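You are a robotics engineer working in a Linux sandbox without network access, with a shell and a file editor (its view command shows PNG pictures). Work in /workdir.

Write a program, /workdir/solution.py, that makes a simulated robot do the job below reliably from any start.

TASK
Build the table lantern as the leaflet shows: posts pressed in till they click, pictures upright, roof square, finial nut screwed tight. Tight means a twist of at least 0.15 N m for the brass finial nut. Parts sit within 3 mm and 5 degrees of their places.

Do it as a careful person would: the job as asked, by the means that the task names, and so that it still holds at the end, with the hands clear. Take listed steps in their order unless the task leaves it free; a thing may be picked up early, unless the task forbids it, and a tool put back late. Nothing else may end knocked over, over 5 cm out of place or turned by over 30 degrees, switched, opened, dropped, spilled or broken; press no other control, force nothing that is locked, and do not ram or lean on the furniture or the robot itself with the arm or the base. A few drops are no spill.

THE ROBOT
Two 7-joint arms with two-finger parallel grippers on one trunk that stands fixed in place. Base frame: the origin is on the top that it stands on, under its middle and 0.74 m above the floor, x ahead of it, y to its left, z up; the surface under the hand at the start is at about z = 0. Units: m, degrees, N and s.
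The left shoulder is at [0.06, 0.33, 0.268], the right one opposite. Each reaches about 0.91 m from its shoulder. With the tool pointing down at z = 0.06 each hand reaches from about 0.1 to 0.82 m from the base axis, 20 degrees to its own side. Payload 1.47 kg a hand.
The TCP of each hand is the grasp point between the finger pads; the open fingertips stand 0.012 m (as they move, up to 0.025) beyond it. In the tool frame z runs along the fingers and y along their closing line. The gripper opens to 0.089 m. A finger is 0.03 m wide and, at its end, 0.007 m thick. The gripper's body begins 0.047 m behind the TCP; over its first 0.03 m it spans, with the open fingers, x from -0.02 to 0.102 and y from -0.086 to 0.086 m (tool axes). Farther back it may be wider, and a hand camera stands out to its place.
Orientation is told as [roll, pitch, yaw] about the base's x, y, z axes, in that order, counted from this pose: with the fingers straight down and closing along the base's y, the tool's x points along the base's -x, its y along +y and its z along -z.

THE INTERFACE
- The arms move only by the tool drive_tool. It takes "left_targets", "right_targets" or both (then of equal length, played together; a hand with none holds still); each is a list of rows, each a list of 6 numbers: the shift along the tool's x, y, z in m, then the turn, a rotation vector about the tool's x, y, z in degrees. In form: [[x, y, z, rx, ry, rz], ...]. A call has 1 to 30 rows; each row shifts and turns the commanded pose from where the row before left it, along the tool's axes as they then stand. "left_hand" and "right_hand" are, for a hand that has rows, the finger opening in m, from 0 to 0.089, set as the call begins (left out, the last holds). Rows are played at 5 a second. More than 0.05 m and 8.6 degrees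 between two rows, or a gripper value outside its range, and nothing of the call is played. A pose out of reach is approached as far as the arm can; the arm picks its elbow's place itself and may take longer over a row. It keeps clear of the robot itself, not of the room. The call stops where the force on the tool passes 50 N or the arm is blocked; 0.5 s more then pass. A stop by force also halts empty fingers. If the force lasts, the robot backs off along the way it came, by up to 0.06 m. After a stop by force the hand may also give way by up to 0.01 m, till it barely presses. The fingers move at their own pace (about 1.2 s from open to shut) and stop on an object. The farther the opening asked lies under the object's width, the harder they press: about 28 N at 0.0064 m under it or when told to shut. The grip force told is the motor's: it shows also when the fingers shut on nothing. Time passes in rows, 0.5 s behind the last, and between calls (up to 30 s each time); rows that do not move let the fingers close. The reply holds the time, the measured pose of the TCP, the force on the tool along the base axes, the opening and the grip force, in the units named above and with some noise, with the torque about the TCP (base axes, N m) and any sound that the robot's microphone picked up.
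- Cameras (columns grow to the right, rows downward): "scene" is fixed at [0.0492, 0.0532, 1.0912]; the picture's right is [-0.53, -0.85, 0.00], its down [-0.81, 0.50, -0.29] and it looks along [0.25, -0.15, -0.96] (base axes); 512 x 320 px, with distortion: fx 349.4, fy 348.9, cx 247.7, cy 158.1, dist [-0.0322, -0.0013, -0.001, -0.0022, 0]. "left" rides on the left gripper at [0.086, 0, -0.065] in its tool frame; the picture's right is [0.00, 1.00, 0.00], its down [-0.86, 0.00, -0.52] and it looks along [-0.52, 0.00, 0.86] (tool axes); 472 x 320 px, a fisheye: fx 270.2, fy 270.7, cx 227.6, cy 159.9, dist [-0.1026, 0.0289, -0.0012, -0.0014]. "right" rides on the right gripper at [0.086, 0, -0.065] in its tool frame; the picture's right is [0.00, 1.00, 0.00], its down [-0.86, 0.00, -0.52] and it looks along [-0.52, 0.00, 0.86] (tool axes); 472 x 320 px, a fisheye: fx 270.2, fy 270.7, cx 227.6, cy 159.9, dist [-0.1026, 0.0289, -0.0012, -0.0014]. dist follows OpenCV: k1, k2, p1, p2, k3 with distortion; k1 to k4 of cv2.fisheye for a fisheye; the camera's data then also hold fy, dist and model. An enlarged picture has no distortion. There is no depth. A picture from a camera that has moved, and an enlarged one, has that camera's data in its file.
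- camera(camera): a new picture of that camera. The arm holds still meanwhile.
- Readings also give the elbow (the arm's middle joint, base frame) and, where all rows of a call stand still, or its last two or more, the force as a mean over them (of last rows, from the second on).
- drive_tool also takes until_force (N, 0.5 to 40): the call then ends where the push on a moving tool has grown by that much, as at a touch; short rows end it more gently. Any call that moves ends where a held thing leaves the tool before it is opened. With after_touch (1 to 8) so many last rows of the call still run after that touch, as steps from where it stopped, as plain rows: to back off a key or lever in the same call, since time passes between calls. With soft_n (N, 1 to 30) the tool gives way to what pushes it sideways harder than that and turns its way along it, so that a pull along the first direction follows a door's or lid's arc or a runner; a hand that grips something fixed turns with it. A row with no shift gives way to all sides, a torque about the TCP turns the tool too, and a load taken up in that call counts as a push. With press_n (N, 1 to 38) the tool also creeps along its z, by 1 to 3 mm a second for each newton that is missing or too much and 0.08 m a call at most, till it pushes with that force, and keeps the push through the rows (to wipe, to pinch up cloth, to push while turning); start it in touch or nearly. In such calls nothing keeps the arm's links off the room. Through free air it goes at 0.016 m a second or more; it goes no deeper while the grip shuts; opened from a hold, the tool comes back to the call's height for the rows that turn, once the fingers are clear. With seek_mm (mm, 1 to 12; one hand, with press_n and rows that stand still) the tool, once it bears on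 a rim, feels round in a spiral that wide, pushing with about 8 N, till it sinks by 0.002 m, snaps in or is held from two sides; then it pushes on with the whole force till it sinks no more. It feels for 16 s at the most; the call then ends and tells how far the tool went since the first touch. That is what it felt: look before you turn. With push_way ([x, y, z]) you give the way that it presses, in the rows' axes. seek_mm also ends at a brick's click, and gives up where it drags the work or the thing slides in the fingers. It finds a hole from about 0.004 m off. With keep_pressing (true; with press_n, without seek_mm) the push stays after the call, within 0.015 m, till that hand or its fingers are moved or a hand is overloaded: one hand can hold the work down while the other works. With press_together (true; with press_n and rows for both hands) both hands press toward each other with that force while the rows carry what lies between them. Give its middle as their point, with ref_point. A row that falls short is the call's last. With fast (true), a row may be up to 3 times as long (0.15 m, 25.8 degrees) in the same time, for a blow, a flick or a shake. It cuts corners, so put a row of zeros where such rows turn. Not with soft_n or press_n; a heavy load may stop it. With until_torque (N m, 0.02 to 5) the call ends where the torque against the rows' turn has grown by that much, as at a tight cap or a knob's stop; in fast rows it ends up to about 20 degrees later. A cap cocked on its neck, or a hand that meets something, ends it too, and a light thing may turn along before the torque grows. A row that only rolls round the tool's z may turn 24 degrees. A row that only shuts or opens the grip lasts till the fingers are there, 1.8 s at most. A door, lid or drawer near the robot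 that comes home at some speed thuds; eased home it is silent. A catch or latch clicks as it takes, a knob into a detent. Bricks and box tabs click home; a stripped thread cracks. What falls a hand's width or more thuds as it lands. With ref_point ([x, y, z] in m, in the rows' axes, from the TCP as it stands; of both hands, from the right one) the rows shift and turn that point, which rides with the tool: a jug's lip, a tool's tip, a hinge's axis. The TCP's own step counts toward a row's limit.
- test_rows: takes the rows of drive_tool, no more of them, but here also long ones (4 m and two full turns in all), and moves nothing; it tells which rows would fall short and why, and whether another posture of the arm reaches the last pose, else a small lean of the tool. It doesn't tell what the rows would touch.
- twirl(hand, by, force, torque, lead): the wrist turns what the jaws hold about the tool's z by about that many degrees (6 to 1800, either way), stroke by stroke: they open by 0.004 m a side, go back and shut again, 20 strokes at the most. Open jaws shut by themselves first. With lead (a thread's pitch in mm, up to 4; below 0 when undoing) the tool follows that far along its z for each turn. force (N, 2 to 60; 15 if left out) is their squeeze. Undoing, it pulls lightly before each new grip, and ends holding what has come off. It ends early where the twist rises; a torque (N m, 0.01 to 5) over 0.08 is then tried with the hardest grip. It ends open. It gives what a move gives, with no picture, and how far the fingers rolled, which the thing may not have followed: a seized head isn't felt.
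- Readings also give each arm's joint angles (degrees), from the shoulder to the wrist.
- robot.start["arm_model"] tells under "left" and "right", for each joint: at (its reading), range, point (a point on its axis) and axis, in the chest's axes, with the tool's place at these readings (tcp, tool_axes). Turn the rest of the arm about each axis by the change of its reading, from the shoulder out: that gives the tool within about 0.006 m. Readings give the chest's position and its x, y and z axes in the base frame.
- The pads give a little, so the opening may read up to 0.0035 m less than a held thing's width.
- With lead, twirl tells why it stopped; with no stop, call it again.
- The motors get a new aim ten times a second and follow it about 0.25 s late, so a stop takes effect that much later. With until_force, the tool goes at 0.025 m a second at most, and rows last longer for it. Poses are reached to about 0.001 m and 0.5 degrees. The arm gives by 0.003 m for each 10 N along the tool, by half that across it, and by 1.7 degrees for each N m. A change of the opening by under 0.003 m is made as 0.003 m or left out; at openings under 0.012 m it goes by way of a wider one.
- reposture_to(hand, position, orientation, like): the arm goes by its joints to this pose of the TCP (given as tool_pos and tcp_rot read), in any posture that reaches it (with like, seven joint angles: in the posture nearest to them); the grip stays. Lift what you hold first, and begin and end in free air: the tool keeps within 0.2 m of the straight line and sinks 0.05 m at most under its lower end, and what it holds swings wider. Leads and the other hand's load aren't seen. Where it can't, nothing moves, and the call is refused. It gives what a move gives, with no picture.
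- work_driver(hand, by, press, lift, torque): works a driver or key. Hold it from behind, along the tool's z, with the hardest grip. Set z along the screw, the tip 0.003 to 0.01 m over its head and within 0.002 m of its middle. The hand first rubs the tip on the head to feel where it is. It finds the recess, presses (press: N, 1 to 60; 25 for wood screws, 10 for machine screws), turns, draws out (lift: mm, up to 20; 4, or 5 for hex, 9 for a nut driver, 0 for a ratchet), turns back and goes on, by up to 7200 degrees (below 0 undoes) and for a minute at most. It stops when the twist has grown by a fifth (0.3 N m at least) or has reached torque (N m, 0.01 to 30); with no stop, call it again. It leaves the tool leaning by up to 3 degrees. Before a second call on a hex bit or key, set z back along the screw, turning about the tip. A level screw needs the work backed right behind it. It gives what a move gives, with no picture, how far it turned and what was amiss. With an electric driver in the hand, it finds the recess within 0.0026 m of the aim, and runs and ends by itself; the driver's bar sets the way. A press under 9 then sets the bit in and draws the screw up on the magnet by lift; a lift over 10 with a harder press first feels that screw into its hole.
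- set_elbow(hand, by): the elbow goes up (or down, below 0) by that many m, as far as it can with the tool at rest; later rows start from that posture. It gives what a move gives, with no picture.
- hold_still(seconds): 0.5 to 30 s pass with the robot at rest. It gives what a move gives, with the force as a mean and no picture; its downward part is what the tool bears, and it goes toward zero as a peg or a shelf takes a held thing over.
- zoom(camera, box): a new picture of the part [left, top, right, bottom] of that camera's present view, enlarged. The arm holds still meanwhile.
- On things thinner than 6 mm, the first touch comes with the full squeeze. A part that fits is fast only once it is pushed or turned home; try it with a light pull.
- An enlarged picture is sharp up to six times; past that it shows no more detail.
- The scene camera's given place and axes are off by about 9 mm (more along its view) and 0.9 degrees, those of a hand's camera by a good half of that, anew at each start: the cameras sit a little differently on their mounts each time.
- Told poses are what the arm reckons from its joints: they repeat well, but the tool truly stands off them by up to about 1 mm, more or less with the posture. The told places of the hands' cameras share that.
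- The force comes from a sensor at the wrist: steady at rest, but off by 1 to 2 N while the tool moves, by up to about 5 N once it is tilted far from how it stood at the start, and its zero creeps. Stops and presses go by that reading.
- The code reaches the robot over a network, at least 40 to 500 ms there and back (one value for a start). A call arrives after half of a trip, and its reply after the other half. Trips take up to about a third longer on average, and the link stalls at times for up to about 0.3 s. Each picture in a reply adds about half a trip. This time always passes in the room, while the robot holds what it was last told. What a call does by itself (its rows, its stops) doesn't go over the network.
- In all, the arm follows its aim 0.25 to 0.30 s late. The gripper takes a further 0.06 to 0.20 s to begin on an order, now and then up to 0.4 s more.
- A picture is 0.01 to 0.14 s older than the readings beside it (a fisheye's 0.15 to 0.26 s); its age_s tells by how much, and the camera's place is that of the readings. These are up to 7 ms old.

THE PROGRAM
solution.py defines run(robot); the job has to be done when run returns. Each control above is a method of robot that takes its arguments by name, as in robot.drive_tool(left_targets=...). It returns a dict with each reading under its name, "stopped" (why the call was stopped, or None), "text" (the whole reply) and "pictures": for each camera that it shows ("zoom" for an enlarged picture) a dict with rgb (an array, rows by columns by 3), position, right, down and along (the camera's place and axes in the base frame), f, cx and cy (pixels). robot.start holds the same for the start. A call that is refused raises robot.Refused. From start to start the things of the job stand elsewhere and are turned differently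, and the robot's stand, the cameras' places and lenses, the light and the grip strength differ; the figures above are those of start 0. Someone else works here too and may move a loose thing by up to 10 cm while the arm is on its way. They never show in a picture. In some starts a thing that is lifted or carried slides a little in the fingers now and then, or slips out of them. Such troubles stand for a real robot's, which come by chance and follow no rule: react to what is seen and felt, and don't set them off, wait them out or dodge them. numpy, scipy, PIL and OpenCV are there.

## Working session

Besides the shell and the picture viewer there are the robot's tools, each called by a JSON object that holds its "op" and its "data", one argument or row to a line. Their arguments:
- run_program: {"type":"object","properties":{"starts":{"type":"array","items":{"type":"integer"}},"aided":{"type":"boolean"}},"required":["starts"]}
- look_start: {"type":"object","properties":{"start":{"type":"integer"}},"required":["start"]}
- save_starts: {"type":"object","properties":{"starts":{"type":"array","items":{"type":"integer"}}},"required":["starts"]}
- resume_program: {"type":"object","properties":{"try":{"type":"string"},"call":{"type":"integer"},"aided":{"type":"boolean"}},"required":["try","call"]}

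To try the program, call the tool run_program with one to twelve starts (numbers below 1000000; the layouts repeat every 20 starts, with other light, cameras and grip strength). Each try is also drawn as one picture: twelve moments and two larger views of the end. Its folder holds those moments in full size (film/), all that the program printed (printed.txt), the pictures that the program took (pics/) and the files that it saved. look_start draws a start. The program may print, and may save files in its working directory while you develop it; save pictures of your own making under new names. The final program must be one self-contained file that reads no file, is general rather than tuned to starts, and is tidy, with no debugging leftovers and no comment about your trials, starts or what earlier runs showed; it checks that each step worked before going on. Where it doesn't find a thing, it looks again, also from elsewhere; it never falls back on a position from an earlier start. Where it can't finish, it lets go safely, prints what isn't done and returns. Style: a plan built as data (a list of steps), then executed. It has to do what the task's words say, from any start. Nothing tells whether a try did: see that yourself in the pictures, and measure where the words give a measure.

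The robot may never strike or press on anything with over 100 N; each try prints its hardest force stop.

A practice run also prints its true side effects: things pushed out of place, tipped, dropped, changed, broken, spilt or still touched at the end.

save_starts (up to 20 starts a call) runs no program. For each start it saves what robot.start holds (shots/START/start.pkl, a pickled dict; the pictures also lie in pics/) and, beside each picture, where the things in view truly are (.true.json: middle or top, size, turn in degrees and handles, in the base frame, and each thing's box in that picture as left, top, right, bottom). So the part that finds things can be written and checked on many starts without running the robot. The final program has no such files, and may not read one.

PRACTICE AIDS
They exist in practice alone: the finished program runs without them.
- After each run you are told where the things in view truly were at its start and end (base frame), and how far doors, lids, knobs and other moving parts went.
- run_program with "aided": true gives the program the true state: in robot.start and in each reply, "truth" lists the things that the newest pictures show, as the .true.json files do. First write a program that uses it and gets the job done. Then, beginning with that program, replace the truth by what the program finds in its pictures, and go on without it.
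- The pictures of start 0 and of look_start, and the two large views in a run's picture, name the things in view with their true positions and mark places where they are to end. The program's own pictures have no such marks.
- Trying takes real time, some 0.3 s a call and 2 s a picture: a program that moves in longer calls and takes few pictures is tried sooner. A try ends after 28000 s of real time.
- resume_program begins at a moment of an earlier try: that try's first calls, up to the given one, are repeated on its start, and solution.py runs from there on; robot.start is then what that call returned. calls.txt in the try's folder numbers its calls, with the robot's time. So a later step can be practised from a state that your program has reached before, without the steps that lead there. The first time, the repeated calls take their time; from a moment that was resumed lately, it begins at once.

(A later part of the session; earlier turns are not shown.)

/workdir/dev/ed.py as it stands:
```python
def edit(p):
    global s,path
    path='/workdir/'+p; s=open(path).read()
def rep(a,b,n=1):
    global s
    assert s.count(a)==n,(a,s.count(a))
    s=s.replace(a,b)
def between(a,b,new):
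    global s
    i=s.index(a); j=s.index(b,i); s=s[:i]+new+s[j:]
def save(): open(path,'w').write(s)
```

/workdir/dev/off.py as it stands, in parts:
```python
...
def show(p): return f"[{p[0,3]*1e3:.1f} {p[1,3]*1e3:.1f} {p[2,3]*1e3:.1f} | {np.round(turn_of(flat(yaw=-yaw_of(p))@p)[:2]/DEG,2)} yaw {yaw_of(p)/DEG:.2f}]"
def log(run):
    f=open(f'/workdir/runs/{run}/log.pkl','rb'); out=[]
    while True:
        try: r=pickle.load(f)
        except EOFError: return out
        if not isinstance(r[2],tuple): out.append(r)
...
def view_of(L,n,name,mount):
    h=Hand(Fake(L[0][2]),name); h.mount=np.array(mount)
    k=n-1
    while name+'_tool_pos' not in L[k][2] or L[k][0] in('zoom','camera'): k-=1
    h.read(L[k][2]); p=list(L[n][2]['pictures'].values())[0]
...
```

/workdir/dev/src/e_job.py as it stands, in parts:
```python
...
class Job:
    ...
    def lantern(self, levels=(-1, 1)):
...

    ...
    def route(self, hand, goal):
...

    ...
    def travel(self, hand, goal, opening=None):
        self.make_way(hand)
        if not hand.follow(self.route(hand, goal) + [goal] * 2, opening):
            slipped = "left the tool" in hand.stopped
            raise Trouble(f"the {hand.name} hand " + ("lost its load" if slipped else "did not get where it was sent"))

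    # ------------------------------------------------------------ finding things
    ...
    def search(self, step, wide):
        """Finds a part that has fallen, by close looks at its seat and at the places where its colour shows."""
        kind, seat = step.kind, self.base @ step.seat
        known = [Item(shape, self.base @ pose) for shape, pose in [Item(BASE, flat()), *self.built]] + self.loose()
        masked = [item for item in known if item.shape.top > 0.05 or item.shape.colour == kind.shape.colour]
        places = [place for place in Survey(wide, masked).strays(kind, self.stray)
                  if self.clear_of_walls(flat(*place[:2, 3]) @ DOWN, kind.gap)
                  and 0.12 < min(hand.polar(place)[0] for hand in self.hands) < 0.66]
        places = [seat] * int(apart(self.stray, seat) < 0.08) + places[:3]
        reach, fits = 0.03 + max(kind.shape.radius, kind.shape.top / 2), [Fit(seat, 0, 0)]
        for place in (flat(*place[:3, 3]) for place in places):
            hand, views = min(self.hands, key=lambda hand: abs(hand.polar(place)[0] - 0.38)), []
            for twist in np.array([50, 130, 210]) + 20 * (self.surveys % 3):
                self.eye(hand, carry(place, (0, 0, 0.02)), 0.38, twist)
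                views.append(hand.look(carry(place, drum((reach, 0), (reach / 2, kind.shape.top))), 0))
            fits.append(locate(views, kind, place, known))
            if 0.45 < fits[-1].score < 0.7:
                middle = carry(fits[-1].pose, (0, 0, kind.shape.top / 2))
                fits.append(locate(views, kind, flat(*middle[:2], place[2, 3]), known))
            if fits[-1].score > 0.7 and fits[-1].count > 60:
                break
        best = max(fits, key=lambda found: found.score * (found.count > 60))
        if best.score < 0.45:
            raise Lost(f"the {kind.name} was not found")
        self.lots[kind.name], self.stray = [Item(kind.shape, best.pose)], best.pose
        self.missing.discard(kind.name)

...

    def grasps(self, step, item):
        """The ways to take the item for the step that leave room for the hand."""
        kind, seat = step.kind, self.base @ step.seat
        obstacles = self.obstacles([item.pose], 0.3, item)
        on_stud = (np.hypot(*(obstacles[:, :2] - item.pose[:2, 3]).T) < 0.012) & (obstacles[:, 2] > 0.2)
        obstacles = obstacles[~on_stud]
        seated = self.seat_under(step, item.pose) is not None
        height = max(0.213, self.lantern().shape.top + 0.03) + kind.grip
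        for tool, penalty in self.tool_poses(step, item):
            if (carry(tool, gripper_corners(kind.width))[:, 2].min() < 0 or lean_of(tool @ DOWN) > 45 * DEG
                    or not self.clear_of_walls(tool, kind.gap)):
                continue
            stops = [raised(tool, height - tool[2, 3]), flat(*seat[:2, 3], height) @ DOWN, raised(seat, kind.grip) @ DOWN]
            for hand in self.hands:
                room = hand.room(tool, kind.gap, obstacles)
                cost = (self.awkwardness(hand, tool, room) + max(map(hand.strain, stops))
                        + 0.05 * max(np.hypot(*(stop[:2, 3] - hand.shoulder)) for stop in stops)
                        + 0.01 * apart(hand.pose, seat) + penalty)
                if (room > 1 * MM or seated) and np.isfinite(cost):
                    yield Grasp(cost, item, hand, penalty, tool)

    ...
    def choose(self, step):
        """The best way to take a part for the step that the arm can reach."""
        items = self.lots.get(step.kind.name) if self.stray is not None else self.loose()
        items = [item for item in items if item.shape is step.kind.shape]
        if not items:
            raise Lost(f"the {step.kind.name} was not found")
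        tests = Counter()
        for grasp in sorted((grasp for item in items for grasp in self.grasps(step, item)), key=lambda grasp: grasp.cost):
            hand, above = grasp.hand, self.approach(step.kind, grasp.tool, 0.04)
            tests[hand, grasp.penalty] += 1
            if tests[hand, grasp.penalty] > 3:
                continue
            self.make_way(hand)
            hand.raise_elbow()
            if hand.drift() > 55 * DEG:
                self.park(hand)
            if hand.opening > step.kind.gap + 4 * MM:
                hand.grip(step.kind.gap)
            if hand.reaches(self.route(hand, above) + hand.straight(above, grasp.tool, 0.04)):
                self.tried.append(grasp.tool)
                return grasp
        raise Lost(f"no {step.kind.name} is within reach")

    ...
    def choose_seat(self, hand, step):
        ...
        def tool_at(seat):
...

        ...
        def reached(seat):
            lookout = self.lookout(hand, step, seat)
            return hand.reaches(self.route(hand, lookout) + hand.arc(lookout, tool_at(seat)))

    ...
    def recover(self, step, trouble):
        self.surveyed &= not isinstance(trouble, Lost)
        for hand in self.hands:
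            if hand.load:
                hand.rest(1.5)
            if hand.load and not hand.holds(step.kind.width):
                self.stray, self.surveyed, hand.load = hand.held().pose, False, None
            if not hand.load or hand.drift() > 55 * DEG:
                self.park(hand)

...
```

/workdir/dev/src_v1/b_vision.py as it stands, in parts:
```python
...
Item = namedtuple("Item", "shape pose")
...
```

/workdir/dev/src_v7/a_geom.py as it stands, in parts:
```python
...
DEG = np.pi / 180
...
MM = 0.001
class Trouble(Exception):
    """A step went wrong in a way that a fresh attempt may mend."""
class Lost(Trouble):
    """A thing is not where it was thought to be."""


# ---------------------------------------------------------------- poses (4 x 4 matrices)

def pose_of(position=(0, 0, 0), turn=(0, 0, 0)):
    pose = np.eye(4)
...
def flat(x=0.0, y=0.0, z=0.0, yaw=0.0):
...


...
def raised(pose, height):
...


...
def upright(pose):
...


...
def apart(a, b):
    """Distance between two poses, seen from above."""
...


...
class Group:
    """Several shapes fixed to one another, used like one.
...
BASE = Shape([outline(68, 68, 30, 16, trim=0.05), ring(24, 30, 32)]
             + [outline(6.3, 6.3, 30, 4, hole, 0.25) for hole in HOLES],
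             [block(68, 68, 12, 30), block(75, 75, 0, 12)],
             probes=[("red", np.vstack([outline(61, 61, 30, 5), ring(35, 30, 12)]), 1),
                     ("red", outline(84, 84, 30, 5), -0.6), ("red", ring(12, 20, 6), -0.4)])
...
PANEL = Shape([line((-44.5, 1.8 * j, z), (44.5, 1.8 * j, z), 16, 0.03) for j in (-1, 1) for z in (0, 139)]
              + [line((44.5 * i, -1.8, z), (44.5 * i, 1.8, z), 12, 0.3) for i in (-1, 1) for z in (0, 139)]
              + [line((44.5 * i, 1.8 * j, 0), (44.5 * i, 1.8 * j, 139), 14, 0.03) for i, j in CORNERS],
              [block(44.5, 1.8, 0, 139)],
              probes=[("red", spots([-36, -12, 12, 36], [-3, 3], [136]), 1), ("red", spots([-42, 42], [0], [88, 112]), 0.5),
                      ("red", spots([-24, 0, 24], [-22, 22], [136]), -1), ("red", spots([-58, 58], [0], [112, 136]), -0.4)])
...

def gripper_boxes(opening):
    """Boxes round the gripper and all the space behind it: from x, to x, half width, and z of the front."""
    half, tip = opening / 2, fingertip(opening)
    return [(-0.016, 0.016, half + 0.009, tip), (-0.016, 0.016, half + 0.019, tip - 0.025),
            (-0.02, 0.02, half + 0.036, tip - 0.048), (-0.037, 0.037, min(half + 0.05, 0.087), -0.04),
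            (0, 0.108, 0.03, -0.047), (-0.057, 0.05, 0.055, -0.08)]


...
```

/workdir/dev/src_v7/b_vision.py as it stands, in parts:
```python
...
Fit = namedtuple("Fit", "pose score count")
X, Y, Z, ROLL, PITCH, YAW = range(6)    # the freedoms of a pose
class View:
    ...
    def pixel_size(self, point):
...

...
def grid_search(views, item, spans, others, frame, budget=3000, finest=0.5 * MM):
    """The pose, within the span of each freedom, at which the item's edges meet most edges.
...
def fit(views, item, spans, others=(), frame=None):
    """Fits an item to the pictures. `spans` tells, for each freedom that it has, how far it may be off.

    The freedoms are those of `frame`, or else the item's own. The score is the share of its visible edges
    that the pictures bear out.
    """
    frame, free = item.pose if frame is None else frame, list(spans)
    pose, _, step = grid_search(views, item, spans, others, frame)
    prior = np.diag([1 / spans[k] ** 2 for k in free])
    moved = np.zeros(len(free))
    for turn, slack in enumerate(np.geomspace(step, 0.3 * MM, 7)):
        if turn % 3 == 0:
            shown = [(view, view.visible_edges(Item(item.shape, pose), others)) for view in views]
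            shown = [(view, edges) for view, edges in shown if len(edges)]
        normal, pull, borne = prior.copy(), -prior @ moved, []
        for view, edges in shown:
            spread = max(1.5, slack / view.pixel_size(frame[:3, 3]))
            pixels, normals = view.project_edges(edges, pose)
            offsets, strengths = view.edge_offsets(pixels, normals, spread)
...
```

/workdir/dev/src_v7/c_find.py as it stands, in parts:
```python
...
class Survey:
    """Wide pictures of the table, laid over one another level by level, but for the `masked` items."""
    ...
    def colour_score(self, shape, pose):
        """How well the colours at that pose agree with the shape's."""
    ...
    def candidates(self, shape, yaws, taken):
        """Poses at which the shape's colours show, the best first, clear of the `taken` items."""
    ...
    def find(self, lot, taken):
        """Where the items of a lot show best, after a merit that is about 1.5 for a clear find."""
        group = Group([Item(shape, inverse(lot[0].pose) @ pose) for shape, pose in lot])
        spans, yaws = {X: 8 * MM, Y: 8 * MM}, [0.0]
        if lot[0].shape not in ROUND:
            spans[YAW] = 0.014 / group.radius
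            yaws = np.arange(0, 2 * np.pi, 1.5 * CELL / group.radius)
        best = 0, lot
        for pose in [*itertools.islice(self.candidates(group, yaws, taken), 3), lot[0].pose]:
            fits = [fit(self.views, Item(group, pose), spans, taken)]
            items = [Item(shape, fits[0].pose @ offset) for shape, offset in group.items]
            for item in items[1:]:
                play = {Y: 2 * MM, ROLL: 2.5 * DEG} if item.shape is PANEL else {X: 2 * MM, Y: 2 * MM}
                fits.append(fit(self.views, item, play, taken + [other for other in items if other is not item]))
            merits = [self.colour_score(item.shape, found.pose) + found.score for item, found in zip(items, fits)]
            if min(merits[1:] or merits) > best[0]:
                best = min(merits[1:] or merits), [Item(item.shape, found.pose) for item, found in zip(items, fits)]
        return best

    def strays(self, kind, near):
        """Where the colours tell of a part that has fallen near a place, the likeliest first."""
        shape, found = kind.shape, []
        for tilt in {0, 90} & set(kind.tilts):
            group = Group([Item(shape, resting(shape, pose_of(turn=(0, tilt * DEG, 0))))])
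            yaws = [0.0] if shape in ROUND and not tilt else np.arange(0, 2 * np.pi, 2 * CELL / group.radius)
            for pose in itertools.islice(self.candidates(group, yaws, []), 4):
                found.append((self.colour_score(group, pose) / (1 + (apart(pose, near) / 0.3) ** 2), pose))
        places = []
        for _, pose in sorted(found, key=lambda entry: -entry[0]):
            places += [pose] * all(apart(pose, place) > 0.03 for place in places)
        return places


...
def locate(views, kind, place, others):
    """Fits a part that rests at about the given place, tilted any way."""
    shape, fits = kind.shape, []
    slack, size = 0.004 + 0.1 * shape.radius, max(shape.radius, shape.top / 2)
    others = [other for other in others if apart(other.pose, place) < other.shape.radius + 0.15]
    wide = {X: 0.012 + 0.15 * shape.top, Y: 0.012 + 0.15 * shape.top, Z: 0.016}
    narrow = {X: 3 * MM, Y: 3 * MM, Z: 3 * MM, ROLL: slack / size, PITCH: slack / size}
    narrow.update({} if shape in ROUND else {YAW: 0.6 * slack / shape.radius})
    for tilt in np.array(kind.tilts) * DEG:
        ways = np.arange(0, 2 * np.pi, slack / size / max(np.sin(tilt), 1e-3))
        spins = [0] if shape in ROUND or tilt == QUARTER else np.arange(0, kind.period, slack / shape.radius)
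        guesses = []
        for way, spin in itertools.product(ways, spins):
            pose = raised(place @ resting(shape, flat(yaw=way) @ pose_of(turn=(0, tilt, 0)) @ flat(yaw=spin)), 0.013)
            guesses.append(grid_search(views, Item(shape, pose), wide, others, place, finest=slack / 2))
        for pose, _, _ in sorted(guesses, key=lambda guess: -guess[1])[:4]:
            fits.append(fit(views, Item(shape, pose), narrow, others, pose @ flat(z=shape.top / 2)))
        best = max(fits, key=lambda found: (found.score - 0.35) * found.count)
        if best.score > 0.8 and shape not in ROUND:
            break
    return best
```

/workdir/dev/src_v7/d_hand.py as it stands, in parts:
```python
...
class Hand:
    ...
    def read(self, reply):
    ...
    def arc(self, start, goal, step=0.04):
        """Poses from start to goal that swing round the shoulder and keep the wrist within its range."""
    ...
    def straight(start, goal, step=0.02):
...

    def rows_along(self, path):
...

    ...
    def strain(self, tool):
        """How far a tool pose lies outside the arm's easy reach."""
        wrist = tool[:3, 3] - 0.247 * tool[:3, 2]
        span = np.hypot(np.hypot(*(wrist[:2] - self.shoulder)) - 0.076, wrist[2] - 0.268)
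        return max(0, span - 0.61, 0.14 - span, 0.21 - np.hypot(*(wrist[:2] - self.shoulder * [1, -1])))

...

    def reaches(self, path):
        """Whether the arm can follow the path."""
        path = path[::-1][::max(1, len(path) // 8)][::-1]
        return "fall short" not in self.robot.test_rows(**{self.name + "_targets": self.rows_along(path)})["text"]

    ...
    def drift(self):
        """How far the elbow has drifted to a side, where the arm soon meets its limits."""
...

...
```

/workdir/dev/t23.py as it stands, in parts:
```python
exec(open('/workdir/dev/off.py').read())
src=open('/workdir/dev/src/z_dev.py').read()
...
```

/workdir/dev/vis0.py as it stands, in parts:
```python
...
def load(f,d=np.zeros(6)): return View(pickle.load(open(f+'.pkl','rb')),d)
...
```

View /workdir/v/a.png

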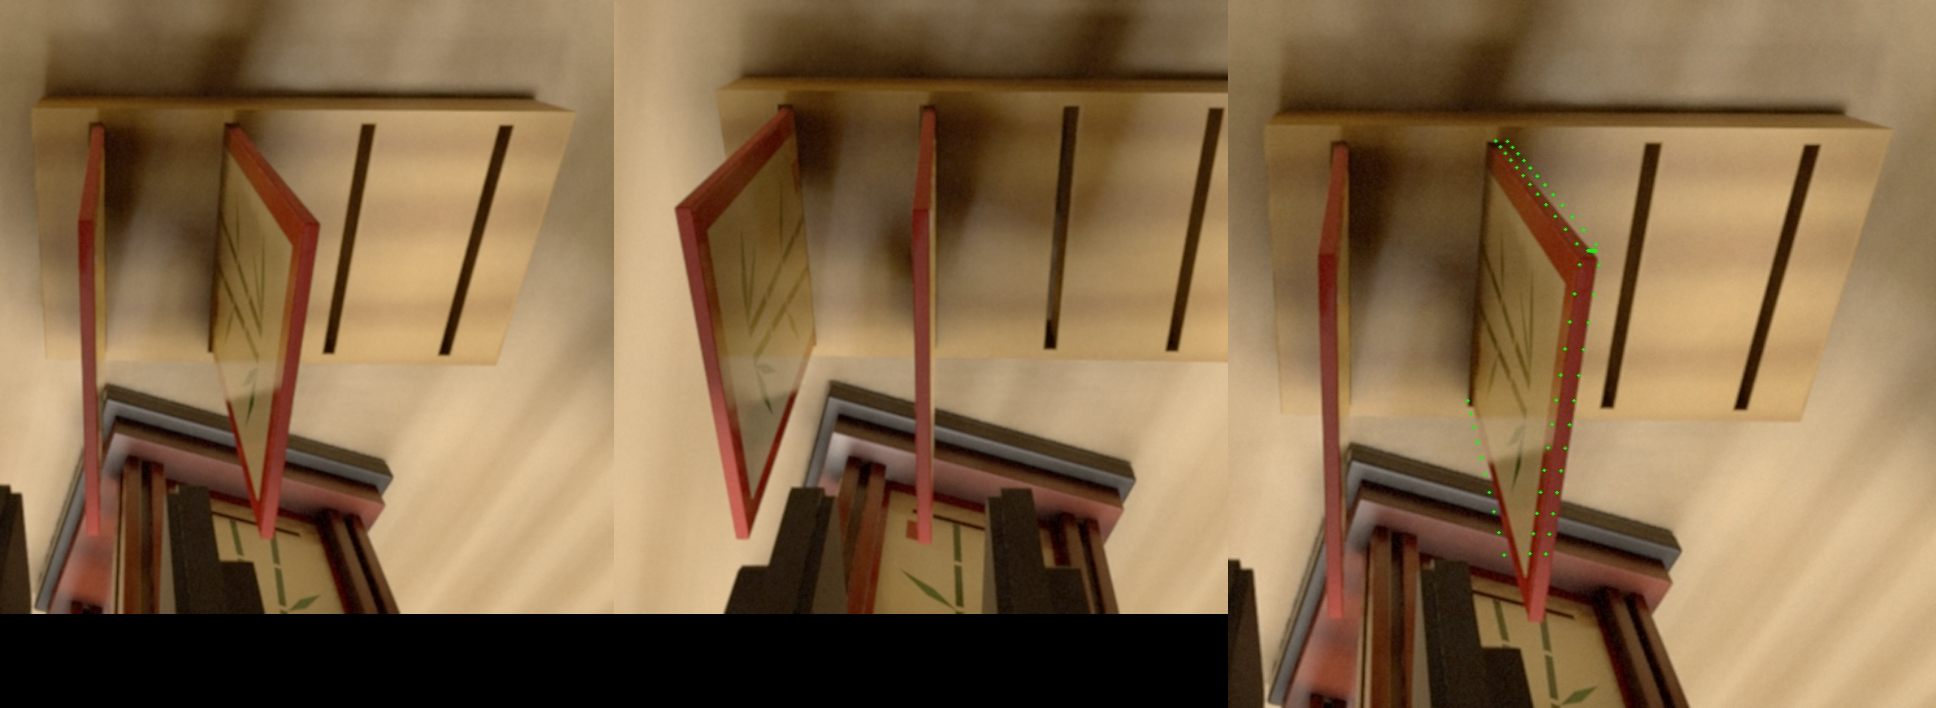

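```bash
cd /workdir && cat > /tmp/e.py <<'EOF'
exec(open('/workdir/dev/ed.py').read())
edit('dev/src/b_vision.py')
rep('''    pose, _, step = grid_search(views, item, spans, others, frame)
    prior''','''    pose, _, step = grid_search(views, item, spans, others, frame)
    if step > 1.2 * max(MM, views[0].pixel_size(frame[:3, 3])):
        pose, _, step = grid_search(views, Item(item.shape, pose), {k: spans[k] / 2.5 for k in free}, others, frame)
    prior''')
save()
edit('dev/src/c_find.py')
between('        best = 0, lot\n','    def strays','''        finds = []
        for pose in [*itertools.islice(self.candidates(group, yaws, taken), 3), lot[0].pose]:
            fits = [fit(self.views, Item(group, pose), spans, taken)]
            items = [Item(shape, fits[0].pose @ offset) for shape, offset in group.items]
            for item in items[1:]:
                play = {Y: 2 * MM, ROLL: 2.5 * DEG} if item.shape is PANEL else {X: 2 * MM, Y: 2 * MM}
                fits.append(fit(self.views, item, play, taken + [other for other in items if other is not item]))
            merits = [self.colour_score(item.shape, found.pose) + found.score for item, found in zip(items, fits)]
            items = [Item(item.shape, found.pose) for item, found in zip(items, fits)]
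            finds.append((min(merits[1:] or merits), items, 2 * fits[0].score * (len(lot) > 1)))
        return max(finds, key=lambda find: find[0] + find[2])[:2]

''')
save()
EOF
python3 /tmp/e.py; cat > /tmp/a.py <<'EOF'
exec(open('/workdir/dev/off.py').read())
import re,time
def state(run,name):
    st=pickle.load(open(f'/workdir/runs/{run}/states/{name}.pkl','rb'))
    un=lambda items:[Item(globals()[s],p) for s,p in items]
    return st,{k:un(v) for k,v in st['lots'].items()},un(st['built'])
L=log('028_start75'); st,lots,built=state('028_start75','s8'); m=st['hands'][0]['mount']
views=[view_of(L,n,'right',m)[0] for n in (202,204)]
item=lots['panels'][2]; frame=upright(item.pose@flat(z=.139))
t=time.time(); f=fit(views,item,{X:.012,Y:.012,YAW:6*DEG,ROLL:3*DEG},[i for i in lots['panels'] if i is not item],frame); print(show(f.pose),f.score,time.time()-t)
for run,name,a,b in (('028_start75','r204',205,233),('028_start77','r196',197,227)):
    L=log(run); st,lots,built=state(run,name); ms=dict(zip(('right','left'),(h['mount'] for h in st['hands'])))
    views=[view_of(L,n,L[n][1]['camera'],ms[L[n][1]['camera']])[0] for n in range(a,b) if L[n][0]=='camera']
    S=Survey(views); _f=fit
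    def fit(v,i,*a,**k):
        r=_f(v,i,*a,**k)
        if isinstance(i.shape,Group): print('   ',show(r.pose),round(r.score,2))
        return r
    r=S.find(lots['panels'],[Item(Group([Item(BASE,flat()),*built]),st['base'])]); print(len(views),r[0],show(r[1][0].pose)); fit=_f
EOF
python3 /tmp/a.py
```

```text
[306.1 -260.6 6.0 | [-1.33 -0.  ] yaw 105.95] 0.891566265060241 1.013479471206665
    [281.6 -267.2 0.0 | [0. 0.] yaw 105.53] 0.83
    [276.8 -243.4 0.0 | [0. 0.] yaw 97.03] 0.53
    [369.8 -242.8 0.0 | [0. 0.] yaw -74.86] 0.69
    [281.7 -267.2 0.0 | [0. 0.] yaw 105.54] 0.83
8 1.4081664 [281.7 -267.2 0.0 | [0. 0.] yaw 105.54]
    [442.7 -389.7 0.0 | [0. 0.] yaw 90.15] 0.76
    [347.0 -389.7 0.0 | [0. 0.] yaw -90.01] 0.83
    [377.6 -347.7 0.0 | [0. 0.] yaw 173.30] 0.51
    [347.1 -389.7 0.0 | [0. 0.] yaw -90.02] 0.83
8 1.5329937 [347.1 -389.7 0.0 | [0. 0.] yaw -90.02]
```

```bash
cd /workdir && cat > /tmp/e.py <<'EOF'
exec(open('/workdir/dev/ed.py').read())
edit('dev/src/c_find.py')
between('        finds = []\n','    def strays','''        finds = []
        for pose in [*itertools.islice(self.candidates(group, yaws, taken), 3), lot[0].pose]:
            pose = fit(self.views, Item(group, pose), spans, taken).pose
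            items, merits = [Item(shape, pose @ offset) for shape, offset in group.items], []
            for k, (shape, pose) in enumerate(items):
                play = {Y: 2 * MM, ROLL: 2.5 * DEG} if shape is PANEL else {X: 2 * MM, Y: 2 * MM}
                found = fit(self.views, items[k], play, taken + items[:k] + items[k + 1:])
                items[k] = Item(shape, found.pose)
                merits.append(self.colour_score(shape, found.pose) + found.score)
            finds.append((min(merits[1:] or merits), merits[0], items))
        merit, _, items = max(finds, key=lambda find: find[0] + find[1])
        return merit, items

''')
save()
edit('dev/src/a_geom.py')
rep('''    """A thing is not where it was thought to be."""
''','''    """A thing is not where it was thought to be."""


class Stuck(Trouble):
    """An arm did not get where it was sent."""
''')
save()
edit('dev/src/d_hand.py')
rep('0.21 - np.hypot','0.25 - np.hypot')
between('    def reaches','    def grip','''    def reaches(self, *legs):
        """Whether the arm can follow the paths, one after the other."""
        path = [pose for leg in legs for pose in leg[::-1][::max(1, len(leg) // 6)][::-1]]
        return "fall short" not in self.robot.test_rows(**{self.name + "_targets": self.rows_along(path)})["text"]

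''')
save()
edit('dev/src/e_job.py')
rep('''            slipped = "left the tool" in hand.stopped
            raise Trouble(f"the {hand.name} hand " + ("lost its load" if slipped else "did not get where it was sent"))
''','''            if "left the tool" in hand.stopped:
                raise Trouble(f"the {hand.name} hand lost its load")
            raise Stuck(f"the {hand.name} hand did not get where it was sent")
''')
rep('''            if not hand.load or hand.drift() > 55 * DEG:''','''            if not hand.load or isinstance(trouble, Stuck) or hand.drift() > 55 * DEG:''')
rep('''            if hand.reaches(self.route(hand, above) + hand.straight(above, grasp.tool, 0.04)):''',
'''            lifted = raised(grasp.tool, max(0, self.carrying_height(step.kind) - grasp.tool[2, 3]))
            if hand.reaches(self.route(hand, above), [grasp.tool], hand.straight(grasp.tool, lifted, 0.06)):''')
rep('''        height = max(0.213, self.lantern().shape.top + 0.03) + kind.grip
''','''        height = self.carrying_height(kind)
''')
rep('''    def grasps(self, step, item):''','''    def carrying_height(self, kind):
        return max(0.213, self.lantern().shape.top + 0.03) + kind.grip

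    def grasps(self, step, item):''')
rep('''            return hand.reaches(self.route(hand, lookout) + hand.arc(lookout, tool_at(seat)))''','''            return hand.reaches(self.route(hand, lookout), hand.arc(lookout, tool_at(seat)))''')
rep('''        best = max(fits, key=lambda found: found.score * (found.count > 60))
''','''        fits = [found for found in fits if found.count > 60
                and not any(shape is kind.shape and apart(pose, found.pose) < 0.012 for shape, pose in known)]
        best = max(fits, key=lambda found: found.score, default=Fit(seat, 0, 0))
''')
rep('''reach, fits = 0.03 + max(kind.shape.radius, kind.shape.top / 2), [Fit(seat, 0, 0)]''','''reach, fits = 0.03 + max(kind.shape.radius, kind.shape.top / 2), []''')
save()
EOF
python3 /tmp/e.py; sed -i 's/if isinstance(i.shape,Group)/if isinstance(i.shape,Group) or i.shape is PANEL_HOLDER/' /tmp/a.py; python3 /tmp/a.py; sed -n '/def search/,/taking a part/p' dev/src/e_job.py
```

```text
[306.1 -260.6 6.0 | [-1.33 -0.  ] yaw 105.95] 0.891566265060241 1.0681657791137695
    [281.6 -267.2 0.0 | [0. 0.] yaw 105.53] 0.83
    [283.1 -266.9 0.0 | [0. 0.] yaw 105.53] 0.87
    [276.8 -243.4 0.0 | [0. 0.] yaw 97.03] 0.53
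    [279.8 -244.6 0.0 | [0. 0.] yaw 97.03] 0.5
    [369.8 -242.8 0.0 | [0. 0.] yaw -74.86] 0.69
    [368.5 -243.0 0.0 | [0. 0.] yaw -74.86] 0.34
    [281.7 -267.2 0.0 | [0. 0.] yaw 105.54] 0.83
    [283.1 -266.9 0.0 | [0. 0.] yaw 105.54] 0.88
8 1.4081664 [283.1 -266.9 0.0 | [0. 0.] yaw 105.54]
    [442.7 -389.7 0.0 | [0. 0.] yaw 90.15] 0.76
    [441.6 -389.5 0.0 | [0. 0.] yaw 90.15] 0.42
    [347.0 -389.7 0.0 | [0. 0.] yaw -90.01] 0.83
    [350.1 -389.6 0.0 | [0. 0.] yaw -90.01] 0.78
    [377.6 -347.7 0.0 | [0. 0.] yaw 173.30] 0.51
    [377.5 -346.6 0.0 | [0. 0.] yaw 173.30] 0.42
    [347.1 -389.7 0.0 | [0. 0.] yaw -90.02] 0.83
    [350.1 -389.6 0.0 | [0. 0.] yaw -90.02] 0.79
8 1.5329937 [350.1 -389.6 0.0 | [0. 0.] yaw -90.02]
    def search(self, step, wide):
        """Finds a part that has fallen, by close looks at its seat and at the places where its colour shows."""
        kind, seat = step.kind, self.base @ step.seat
        known = [Item(shape, self.base @ pose) for shape, pose in [Item(BASE, flat()), *self.built]] + self.loose()
        masked = [item for item in known if item.shape.top > 0.05 or item.shape.colour == kind.shape.colour]
        places = [place for place in Survey(wide, masked).strays(kind, self.stray)
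                  if self.clear_of_walls(flat(*place[:2, 3]) @ DOWN, kind.gap)
                  and 0.12 < min(hand.polar(place)[0] for hand in self.hands) < 0.66]
        places = [seat] * int(apart(self.stray, seat) < 0.08) + places[:3]
        reach, fits = 0.03 + max(kind.shape.radius, kind.shape.top / 2), []
        for place in (flat(*place[:3, 3]) for place in places):
            hand, views = min(self.hands, key=lambda hand: abs(hand.polar(place)[0] - 0.38)), []
            for twist in np.array([50, 130, 210]) + 20 * (self.surveys % 3):
                self.eye(hand, carry(place, (0, 0, 0.02)), 0.38, twist)
                views.append(hand.look(carry(place, drum((reach, 0), (reach / 2, kind.shape.top))), 0))
            fits.append(locate(views, kind, place, known))
            if 0.45 < fits[-1].score < 0.7:
                middle = carry(fits[-1].pose, (0, 0, kind.shape.top / 2))
                fits.append(locate(views, kind, flat(*middle[:2], place[2, 3]), known))
            if fits[-1].score > 0.7 and fits[-1].count > 60:
                break
        fits = [found for found in fits if found.count > 60
                and not any(shape is kind.shape and apart(pose, found.pose) < 0.012 for shape, pose in known)]
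        best = max(fits, key=lambda found: found.score, default=Fit(seat, 0, 0))
        if best.score < 0.45:
            raise Lost(f"the {kind.name} was not found")
        self.lots[kind.name], self.stray = [Item(kind.shape, best.pose)], best.pose
        self.missing.discard(kind.name)

    # ------------------------------------------------------------ taking a part
```

```bash
cd /workdir && cat > /tmp/e.py <<'EOF'
exec(open('/workdir/dev/ed.py').read())
edit('dev/src/e_job.py')
between('''            if fits[-1].score > 0.7 and fits[-1].count > 60:''','''        if best.score < 0.45:''','''            if fits[-1].score > 0.7:
                break
        best = max(fits, key=lambda found: found.score, default=Fit(seat, 0, 0))
''')
save()
edit('dev/src/c_find.py')
rep('''    shape, fits = kind.shape, []
''','''    shape, fits = kind.shape, [Fit(place, 0, 0)]
''')
rep('''            fits.append(fit(views, Item(shape, pose), narrow, others, pose @ flat(z=shape.top / 2)))
''','''            found = fit(views, Item(shape, pose), narrow, others, pose @ flat(z=shape.top / 2))
            known = any(other.shape is shape and apart(other.pose, found.pose) < 0.012 for other in others)
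            fits += [found] * (found.count > 60 and not known)
''')
rep('''    """Fits a part that rests at about the given place, tilted any way."""''','''    """Fits a part that rests at about the given place, tilted any way, and is none of the others."""''')
save()
EOF
python3 /tmp/e.py; python3 dev/build.py; timeout 500 python3 dev/t20.py 2>&1 | awk '{print $1,$2,$3,$14}'
```

```text
built 1623 lines
0 socr:32/13 canl:34/17 finl0.013:46/90
1 socr0.0065:32/24 canr:33/43 finr:25/91
2 socl0.0065:37/99 canr:26/12 finl:31/99
3 socl:30/17 canl:27/87 finl:28/55
4 socr:33/12 canl:36/80 finr:30/26
5 socr:32/20 canl:31/67 finl:31/79
6 socl:31/12 canl:28/26 finl:28/54
7 socl0.011:39/34 canl:31/17 finr:30/48
8 socr:19/15 canr:22/44 finr:19/12
9 socl:34/10 canr:25/15 finr:26/24
10 socr:26/23 canr0.0065:37/19 finr:32/6
11 socl:32/22 canr:29/45 finl:39/99
12 socr:20/87 canr:31/46 finr:29/6
13 socl:27/26 canr:28/19 finr0.013:40/21
14 socr:32/12 canl:32/38 finl:32/99
15 socr:26/36 canr:25/26 finl0.013:43/63
16 socr:30/32 canl:35/63 finr:32/36
17 socr:31/13 canr:26/99 finr:23/21
18 socl:33/39 canr:23/58 finr:29/41
19 socr:23/80 canr:32/34 finr:30/20
```

{"op": "run_program", "data": {
  "starts": [95,61,62,63,65,66,67,69],
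  "aided": true
}}

```text
start 95: the program ran to its end; ended at 768 s after 348 calls; force stops 0; side effects: none; picture: runs/029_start95/film.png
truly, at the start (base frame, m): lantern base middle [0.256, -0.096, 0.015], turned 179.0 degrees; painted panel middle [0.216, -0.285, 0.076], turned -74.0 degrees; painted panel middle [0.258, -0.274, 0.076], turned -74.0 degrees; painted panel middle [0.304, -0.261, 0.076], turned -74.0 degrees; painted panel middle [0.35, -0.248, 0.076], turned -74.0 degrees; brass candle socket middle [0.206, 0.062, 0.017], turned -147.0 degrees; battery candle middle [0.447, -0.207, 0.04], turned 0.0 degrees; lantern top frame middle [0.236, -0.46, 0.036], turned -83.0 degrees; lantern roof middle [0.447, -0.622, 0.022], turned 135.0 degrees; lantern post middle [0.431, 0.186, 0.092], turned -128.0 degrees; lantern post middle [0.4, 0.147, 0.092], turned -128.0 degrees; lantern post middle [0.37, 0.107, 0.092], turned -128.0 degrees; lantern post middle [0.339, 0.068, 0.092], turned -128.0 degrees; brass finial nut middle [0.202, 0.214, 0.015], turned -105.0 degrees; panel holder middle [0.283, -0.267, 0.015], turned -74.0 degrees; post holder middle [0.385, 0.127, 0.011], turned -128.0 degrees
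truly, at the end (base frame, m): lantern base middle [0.256, -0.097, 0.015], turned 178.0 degrees; painted panel middle [0.257, -0.046, 0.1], turned -1.0 degrees; painted panel middle [0.307, -0.098, 0.1], turned 88.0 degrees; painted panel middle [0.207, -0.095, 0.1], turned 89.0 degrees; painted panel middle [0.255, -0.146, 0.1], turned -2.0 degrees; brass candle socket middle [0.257, -0.097, 0.031], turned 136.0 degrees; battery candle middle [0.256, -0.096, 0.059], turned 36.0 degrees; lantern top frame middle [0.256, -0.097, 0.206], turned -1.0 degrees; lantern roof middle [0.256, -0.098, 0.208], turned -91.0 degrees; lantern post middle [0.308, -0.048, 0.1], turned -91.0 degrees; lantern post middle [0.305, -0.148, 0.1], turned -91.0 degrees; lantern post middle [0.205, -0.145, 0.1], turned 178.0 degrees; lantern post middle [0.208, -0.046, 0.1], turned -92.0 degrees; brass finial nut middle [0.256, -0.097, 0.245], turned -154.0 degrees
socket: the fingers did not close on the socket
The lantern is built.
cpu 71

start 61: the program ran to its end; ended at 691 s after 302 calls; force stops 0; side effects: none; picture: runs/029_start61/film.png
truly, at the start (base frame, m): lantern base middle [0.414, -0.15, 0.015], turned 124.0 degrees; painted panel middle [0.238, -0.329, 0.076], turned -90.0 degrees; painted panel middle [0.282, -0.329, 0.076], turned -90.0 degrees; painted panel middle [0.33, -0.329, 0.076], turned -90.0 degrees; painted panel middle [0.378, -0.329, 0.076], turned -90.0 degrees; brass candle socket middle [0.243, -0.222, 0.017], turned -66.0 degrees; battery candle middle [0.503, 0.024, 0.04], turned -121.0 degrees; lantern top frame middle [0.338, -0.557, 0.036], turned -175.0 degrees; lantern roof middle [0.545, -0.512, 0.022],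 turned 51.0 degrees; lantern post middle [0.4, 0.19, 0.092], turned -102.0 degrees; lantern post middle [0.39, 0.141, 0.092], turned -102.0 degrees; lantern post middle [0.38, 0.092, 0.092], turned -102.0 degrees; lantern post middle [0.37, 0.043, 0.092], turned -102.0 degrees; brass finial nut middle [0.142, -0.082, 0.015], turned -127.0 degrees; panel holder middle [0.308, -0.329, 0.015], turned -90.0 degrees; post holder middle [0.385, 0.116, 0.011], turned -102.0 degrees
truly, at the end (base frame, m): lantern base middle [0.414, -0.15, 0.015], turned 124.0 degrees; painted panel middle [0.373, -0.178, 0.1], turned -56.0 degrees; painted panel middle [0.387, -0.108, 0.1], turned 34.0 degrees; painted panel middle [0.443, -0.191, 0.1], turned -146.0 degrees; painted panel middle [0.456, -0.122, 0.1], turned -56.0 degrees; brass candle socket middle [0.415, -0.15, 0.031], turned -75.0 degrees; battery candle middle [0.415, -0.149, 0.059], turned -132.0 degrees; lantern top frame middle [0.414, -0.15, 0.206], turned -145.0 degrees; lantern roof middle [0.415, -0.151, 0.208], turned 125.0 degrees; lantern post middle [0.345, -0.137, 0.1], turned -146.0 degrees; lantern post middle [0.428, -0.081, 0.1], turned -146.0 degrees; lantern post middle [0.484, -0.164, 0.1], turned -146.0 degrees; lantern post middle [0.401, -0.219, 0.1], turned -146.0 degrees; brass finial nut middle [0.414, -0.15, 0.245], turned 178.0 degrees; red tape gun middle [0.284, 0.834, 0.029], turned 10.0 degrees; panel holder middle [0.308, -0.329, 0.015], turned -90.0 degrees
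The lantern is built.
cpu 52

start 62: the program ran to its end; ended at 694 s after 307 calls; force stops 0; side effects: none; picture: runs/029_start62/film.png
truly, at the start (base frame, m): lantern base middle [0.343, -0.06, 0.015], turned -86.0 degrees; painted panel middle [0.227, -0.251, 0.076], turned -96.0 degrees; painted panel middle [0.271, -0.256, 0.076], turned -96.0 degrees; painted panel middle [0.319, -0.261, 0.076], turned -96.0 degrees; painted panel middle [0.367, -0.266, 0.076], turned -96.0 degrees; brass candle socket middle [0.127, 0.18, 0.017], turned -43.0 degrees; battery candle middle [0.442, -0.193, 0.04], turned -90.0 degrees; lantern top frame middle [0.249, -0.447, 0.036], turned 160.0 degrees; lantern roof middle [0.565, -0.435, 0.022], turned -126.0 degrees; lantern post middle [0.423, 0.258, 0.092], turned -61.0 degrees; lantern post middle [0.447, 0.214, 0.092], turned -61.0 degrees; lantern post middle [0.472, 0.171, 0.092], turned -61.0 degrees; lantern post middle [0.497, 0.127, 0.092], turned -61.0 degrees; brass finial nut middle [0.428, 0.378, 0.015], turned -27.0 degrees; post holder middle [0.46, 0.192, 0.011], turned -61.0 degrees; panel holder middle [0.297, -0.258, 0.015], turned -96.0 degrees
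truly, at the end (base frame, m): lantern base middle [0.343, -0.06, 0.015], turned -86.0 degrees; painted panel middle [0.347, -0.109, 0.1], turned -176.0 degrees; painted panel middle [0.294, -0.063, 0.1], turned -86.0 degrees; painted panel middle [0.393, -0.056, 0.1], turned -86.0 degrees; painted panel middle [0.34, -0.009, 0.1], turned 4.0 degrees; brass candle socket middle [0.344, -0.059, 0.031], turned -23.0 degrees; battery candle middle [0.344, -0.058, 0.059], turned -71.0 degrees; lantern top frame middle [0.343, -0.06, 0.206], turned -85.0 degrees; lantern roof middle [0.342, -0.061, 0.208], turned -85.0 degrees; lantern post middle [0.297, -0.113, 0.1], turned -86.0 degrees; lantern post middle [0.29, -0.013, 0.1], turned -85.0 degrees; lantern post middle [0.389, -0.006, 0.1], turned 4.0 degrees; lantern post middle [0.396, -0.106, 0.1], turned -85.0 degrees; brass finial nut middle [0.343, -0.06, 0.245], turned -118.0 degrees
The lantern is built.
cpu 50

start 63: the program ran to its end; ended at 691 s after 311 calls; force stops 0; side effects: none; picture: runs/029_start63/film.png
truly, at the start (base frame, m): lantern base middle [0.284, -0.016, 0.015], turned -130.0 degrees; painted panel middle [0.231, -0.211, 0.076], turned -90.0 degrees; painted panel middle [0.275, -0.211, 0.076], turned -90.0 degrees; painted panel middle [0.323, -0.211, 0.076], turned -90.0 degrees; painted panel middle [0.371, -0.211, 0.076], turned -90.0 degrees; brass candle socket middle [0.38, 0.204, 0.017], turned 70.0 degrees; battery candle middle [0.304, 0.338, 0.04], turned -99.0 degrees; lantern top frame middle [0.298, -0.44, 0.036], turned 104.0 degrees; lantern roof middle [0.603, -0.381, 0.022], turned 5.0 degrees; lantern post middle [0.496, 0.264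, 0.092], turned -100.0 degrees; lantern post middle [0.487, 0.214, 0.092], turned -100.0 degrees; lantern post middle [0.479, 0.165, 0.092], turned -100.0 degrees; lantern post middle [0.47, 0.116, 0.092], turned -100.0 degrees; brass finial nut middle [0.123, 0.125, 0.015], turned 123.0 degrees; post holder middle [0.483, 0.19, 0.011], turned -100.0 degrees; panel holder middle [0.301, -0.211, 0.015], turned -90.0 degrees
truly, at the end (base frame, m): lantern base middle [0.284, -0.016, 0.015], turned -130.0 degrees; painted panel middle [0.252, -0.054, 0.1], turned -40.0 degrees; painted panel middle [0.323, -0.048, 0.1], turned -130.0 degrees; painted panel middle [0.316, 0.023, 0.1], turned -40.0 degrees; painted panel middle [0.246, 0.016, 0.1], turned -130.0 degrees; brass candle socket middle [0.284, -0.017, 0.031], turned 46.0 degrees; battery candle middle [0.283, -0.017, 0.059], turned -138.0 degrees; lantern top frame middle [0.284, -0.016, 0.206], turned 141.0 degrees; lantern roof middle [0.283, -0.017, 0.208], turned 49.0 degrees; lantern post middle [0.214, -0.023, 0.1], turned -129.0 degrees; lantern post middle [0.278, 0.054, 0.1], turned -130.0 degrees; lantern post middle [0.354, -0.01, 0.1], turned -130.0 degrees; lantern post middle [0.29, -0.087, 0.1], turned -130.0 degrees; brass finial nut middle [0.284, -0.016, 0.245], turned 122.0 degrees
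The lantern is built.
cpu 48

start 65: the program ran to its end; ended at 761 s after 335 calls; force stops 0; side effects: none; picture: runs/029_start65/film.png
truly, at the start (base frame, m): lantern base middle [0.257, -0.114, 0.015], turned -179.0 degrees; painted panel middle [0.359, -0.289, 0.076], turned -83.0 degrees; painted panel middle [0.403, -0.284, 0.076], turned -83.0 degrees; painted panel middle [0.45, -0.278, 0.076], turned -83.0 degrees; painted panel middle [0.498, -0.271, 0.076], turned -83.0 degrees; brass candle socket middle [0.459, -0.013, 0.017], turned 112.0 degrees; battery candle middle [0.351, 0.303, 0.04], turned 64.0 degrees; lantern top frame middle [0.178, -0.466, 0.036], turned 4.0 degrees; lantern roof middle [0.437, -0.54, 0.022], turned 134.0 degrees; lantern post middle [0.281, 0.155, 0.092], turned -56.0 degrees; lantern post middle [0.309, 0.114, 0.092], turned -56.0 degrees; lantern post middle [0.337, 0.072, 0.092], turned -56.0 degrees; lantern post middle [0.365, 0.031, 0.092], turned -56.0 degrees; brass finial nut middle [0.452, 0.214, 0.015], turned -115.0 degrees; post holder middle [0.323, 0.093, 0.011], turned -56.0 degrees; panel holder middle [0.429, -0.28, 0.015], turned -83.0 degrees
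truly, at the end (base frame, m): lantern base middle [0.257, -0.114, 0.015], turned -179.0 degrees; painted panel middle [0.307, -0.113, 0.1], turned -89.0 degrees; painted panel middle [0.256, -0.064, 0.1], turned 1.0 degrees; painted panel middle [0.207, -0.114, 0.1], turned -90.0 degrees; painted panel middle [0.258, -0.163, 0.1], turned 1.0 degrees; lantern top frame middle [0.257, -0.114, 0.206], turned 91.0 degrees; lantern roof middle [0.256, -0.114, 0.208], turned -179.0 degrees; lantern post middle [0.207, -0.165, 0.1], turned 1.0 degrees; lantern post middle [0.206, -0.064, 0.1], turned -89.0 degrees; lantern post middle [0.306, -0.064, 0.1], turned -89.0 degrees; lantern post middle [0.307, -0.164, 0.1], turned -89.0 degrees; brass finial nut middle [0.257, -0.114, 0.245], turned -179.0 degrees
top frame: the fingers did not close on the frame
The lantern is built.
cpu 79

start 66: the program ran to its end; ended at 738 s after 338 calls; force stops 0; side effects: none; picture: runs/029_start66/film.png
truly, at the start (base frame, m): lantern base middle [0.271, -0.053, 0.015], turned 136.0 degrees; painted panel middle [0.188, -0.253, 0.076], turned -82.0 degrees; painted panel middle [0.232, -0.247, 0.076], turned -82.0 degrees; painted panel middle [0.279, -0.24, 0.076], turned -82.0 degrees; painted panel middle [0.327, -0.233, 0.076], turned -82.0 degrees; brass candle socket middle [0.513, 0.253, 0.017], turned -6.0 degrees; battery candle middle [0.296, 0.092, 0.04], turned 105.0 degrees; lantern top frame middle [0.326, -0.456, 0.036], turned 74.0 degrees; lantern roof middle [0.546, -0.442, 0.022], turned -108.0 degrees; lantern post middle [0.43, 0.245, 0.092], turned -90.0 degrees; lantern post middle [0.43, 0.195, 0.092], turned -90.0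 degrees; lantern post middle [0.43, 0.145, 0.092], turned -90.0 degrees; lantern post middle [0.43, 0.095, 0.092], turned -90.0 degrees; brass finial nut middle [0.292, 0.209, 0.015], turned -143.0 degrees; post holder middle [0.43, 0.17, 0.011], turned -90.0 degrees; leaflet middle [0.623, -0.06, 0.133], turned -93.0 degrees
truly, at the end (base frame, m): lantern base middle [0.271, -0.053, 0.015], turned 136.0 degrees; painted panel middle [0.235, -0.017, 0.1], turned -134.0 degrees; painted panel middle [0.306, -0.016, 0.1], turned -44.0 degrees; painted panel middle [0.237, -0.088, 0.1], turned -44.0 degrees; painted panel middle [0.308, -0.087, 0.1], turned 46.0 degrees; brass candle socket middle [0.272, -0.053, 0.031], turned -95.0 degrees; battery candle middle [0.271, -0.053, 0.059], turned 92.0 degrees; lantern top frame middle [0.271, -0.053, 0.206], turned 137.0 degrees; lantern roof middle [0.271, -0.053, 0.208], turned -43.0 degrees; lantern post middle [0.27, 0.018, 0.1], turned -134.0 degrees; lantern post middle [0.201, -0.054, 0.1], turned -134.0 degrees; lantern post middle [0.273, -0.123, 0.1], turned -134.0 degrees; lantern post middle [0.342, -0.051, 0.1], turned -134.0 degrees; brass finial nut middle [0.271, -0.053, 0.245], turned 169.0 degrees
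The lantern is built.
cpu 56

start 67: the program ran to its end; ended at 740 s after 314 calls; force stops 0; side effects: none; picture: runs/029_start67/film.png
truly, at the start (base frame, m): lantern base middle [0.19, -0.06, 0.015], turned 54.0 degrees; painted panel middle [0.203, -0.312, 0.076], turned -91.0 degrees; painted panel middle [0.247, -0.313, 0.076], turned -91.0 degrees; painted panel middle [0.295, -0.314, 0.076], turned -91.0 degrees; painted panel middle [0.343, -0.315, 0.076], turned -91.0 degrees; brass candle socket middle [0.136, 0.238, 0.017], turned 9.0 degrees; battery candle middle [0.257, 0.179, 0.04], turned 30.0 degrees; lantern top frame middle [0.206, -0.513, 0.036], turned 28.0 degrees; lantern roof middle [0.419, -0.506, 0.022], turned 34.0 degrees; lantern post middle [0.36, 0.24, 0.092], turned -101.0 degrees; lantern post middle [0.351, 0.191, 0.092], turned -101.0 degrees; lantern post middle [0.341, 0.142, 0.092], turned -101.0 degrees; lantern post middle [0.332, 0.093, 0.092], turned -101.0 degrees; brass finial nut middle [0.425, -0.006, 0.015], turned -96.0 degrees; post holder middle [0.346, 0.167, 0.011], turned -101.0 degrees; leaflet middle [0.653, -0.089, 0.133], turned -89.0 degrees
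truly, at the end (base frame, m): lantern base middle [0.19, -0.06, 0.015], turned 54.0 degrees; painted panel middle [0.231, -0.09, 0.1], turned -126.0 degrees; painted panel middle [0.161, -0.1, 0.1], turned -36.0 degrees; painted panel middle [0.219, -0.019, 0.1], turned -36.0 degrees; painted panel middle [0.15, -0.03, 0.1], turned -126.0 degrees; brass candle socket middle [0.189, -0.06, 0.031], turned 33.0 degrees; battery candle middle [0.19, -0.06, 0.059], turned 8.0 degrees; lantern top frame middle [0.19, -0.06, 0.206], turned 144.0 degrees; lantern roof middle [0.19, -0.06, 0.208], turned -126.0 degrees; lantern post middle [0.201, -0.13, 0.1], turned -126.0 degrees; lantern post middle [0.179, 0.01, 0.1], turned -126.0 degrees; lantern post middle [0.26, -0.049, 0.1], turned -126.0 degrees; lantern post middle [0.12, -0.071, 0.1], turned -126.0 degrees; brass finial nut middle [0.19, -0.06, 0.245], turned -91.0 degrees
The lantern is built.
cpu 55

start 69: the program ran to its end; ended at 801 s after 352 calls; force stops 0; side effects: none; picture: runs/029_start69/film.png
truly, at the start (base frame, m): lantern base middle [0.256, -0.13, 0.015], turned -101.0 degrees; painted panel middle [0.288, -0.31, 0.076], turned -92.0 degrees; painted panel middle [0.332, -0.311, 0.076], turned -92.0 degrees; painted panel middle [0.38, -0.312, 0.076], turned -92.0 degrees; painted panel middle [0.428, -0.313, 0.076], turned -92.0 degrees; brass candle socket middle [0.395, 0.247, 0.017], turned 85.0 degrees; battery candle middle [0.412, -0.123, 0.04], turned 119.0 degrees; lantern top frame middle [0.229, -0.49, 0.036], turned 94.0 degrees; lantern roof middle [0.56, -0.549, 0.022], turned 162.0 degrees; lantern post middle [0.428, 0.159, 0.092], turned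 -86.0 degrees; lantern post middle [0.432, 0.109, 0.092], turned -86.0 degrees; lantern post middle [0.435, 0.059, 0.092], turned -86.0 degrees; lantern post middle [0.438, 0.009, 0.092], turned -86.0 degrees; brass finial nut middle [0.244, 0.052, 0.015], turned 124.0 degrees; post holder middle [0.433, 0.084, 0.011], turned -86.0 degrees; panel holder middle [0.358, -0.311, 0.015], turned -92.0 degrees
truly, at the end (base frame, m): lantern base middle [0.256, -0.13, 0.015], turned -101.0 degrees; painted panel middle [0.207, -0.121, 0.1], turned -101.0 degrees; painted panel middle [0.248, -0.179, 0.1], turned -11.0 degrees; painted panel middle [0.306, -0.14, 0.1], turned 79.0 degrees; painted panel middle [0.266, -0.08, 0.1], turned -11.0 degrees; brass candle socket middle [0.256, -0.13, 0.031], turned 47.0 degrees; battery candle middle [0.257, -0.129, 0.059], turned 138.0 degrees; lantern top frame middle [0.256, -0.13, 0.206], turned 170.0 degrees; lantern roof middle [0.256, -0.129, 0.208], turned 169.0 degrees; lantern post middle [0.315, -0.09, 0.1], turned -11.0 degrees; lantern post middle [0.296, -0.189, 0.1], turned -101.0 degrees; lantern post middle [0.198, -0.17, 0.1], turned -11.0 degrees; lantern post middle [0.217, -0.072, 0.1], turned -101.0 degrees; brass finial nut middle [0.256, -0.13, 0.245], turned 91.0 degrees
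socket: the fingers met something on the way to the socket
The lantern is built.
cpu 69
```

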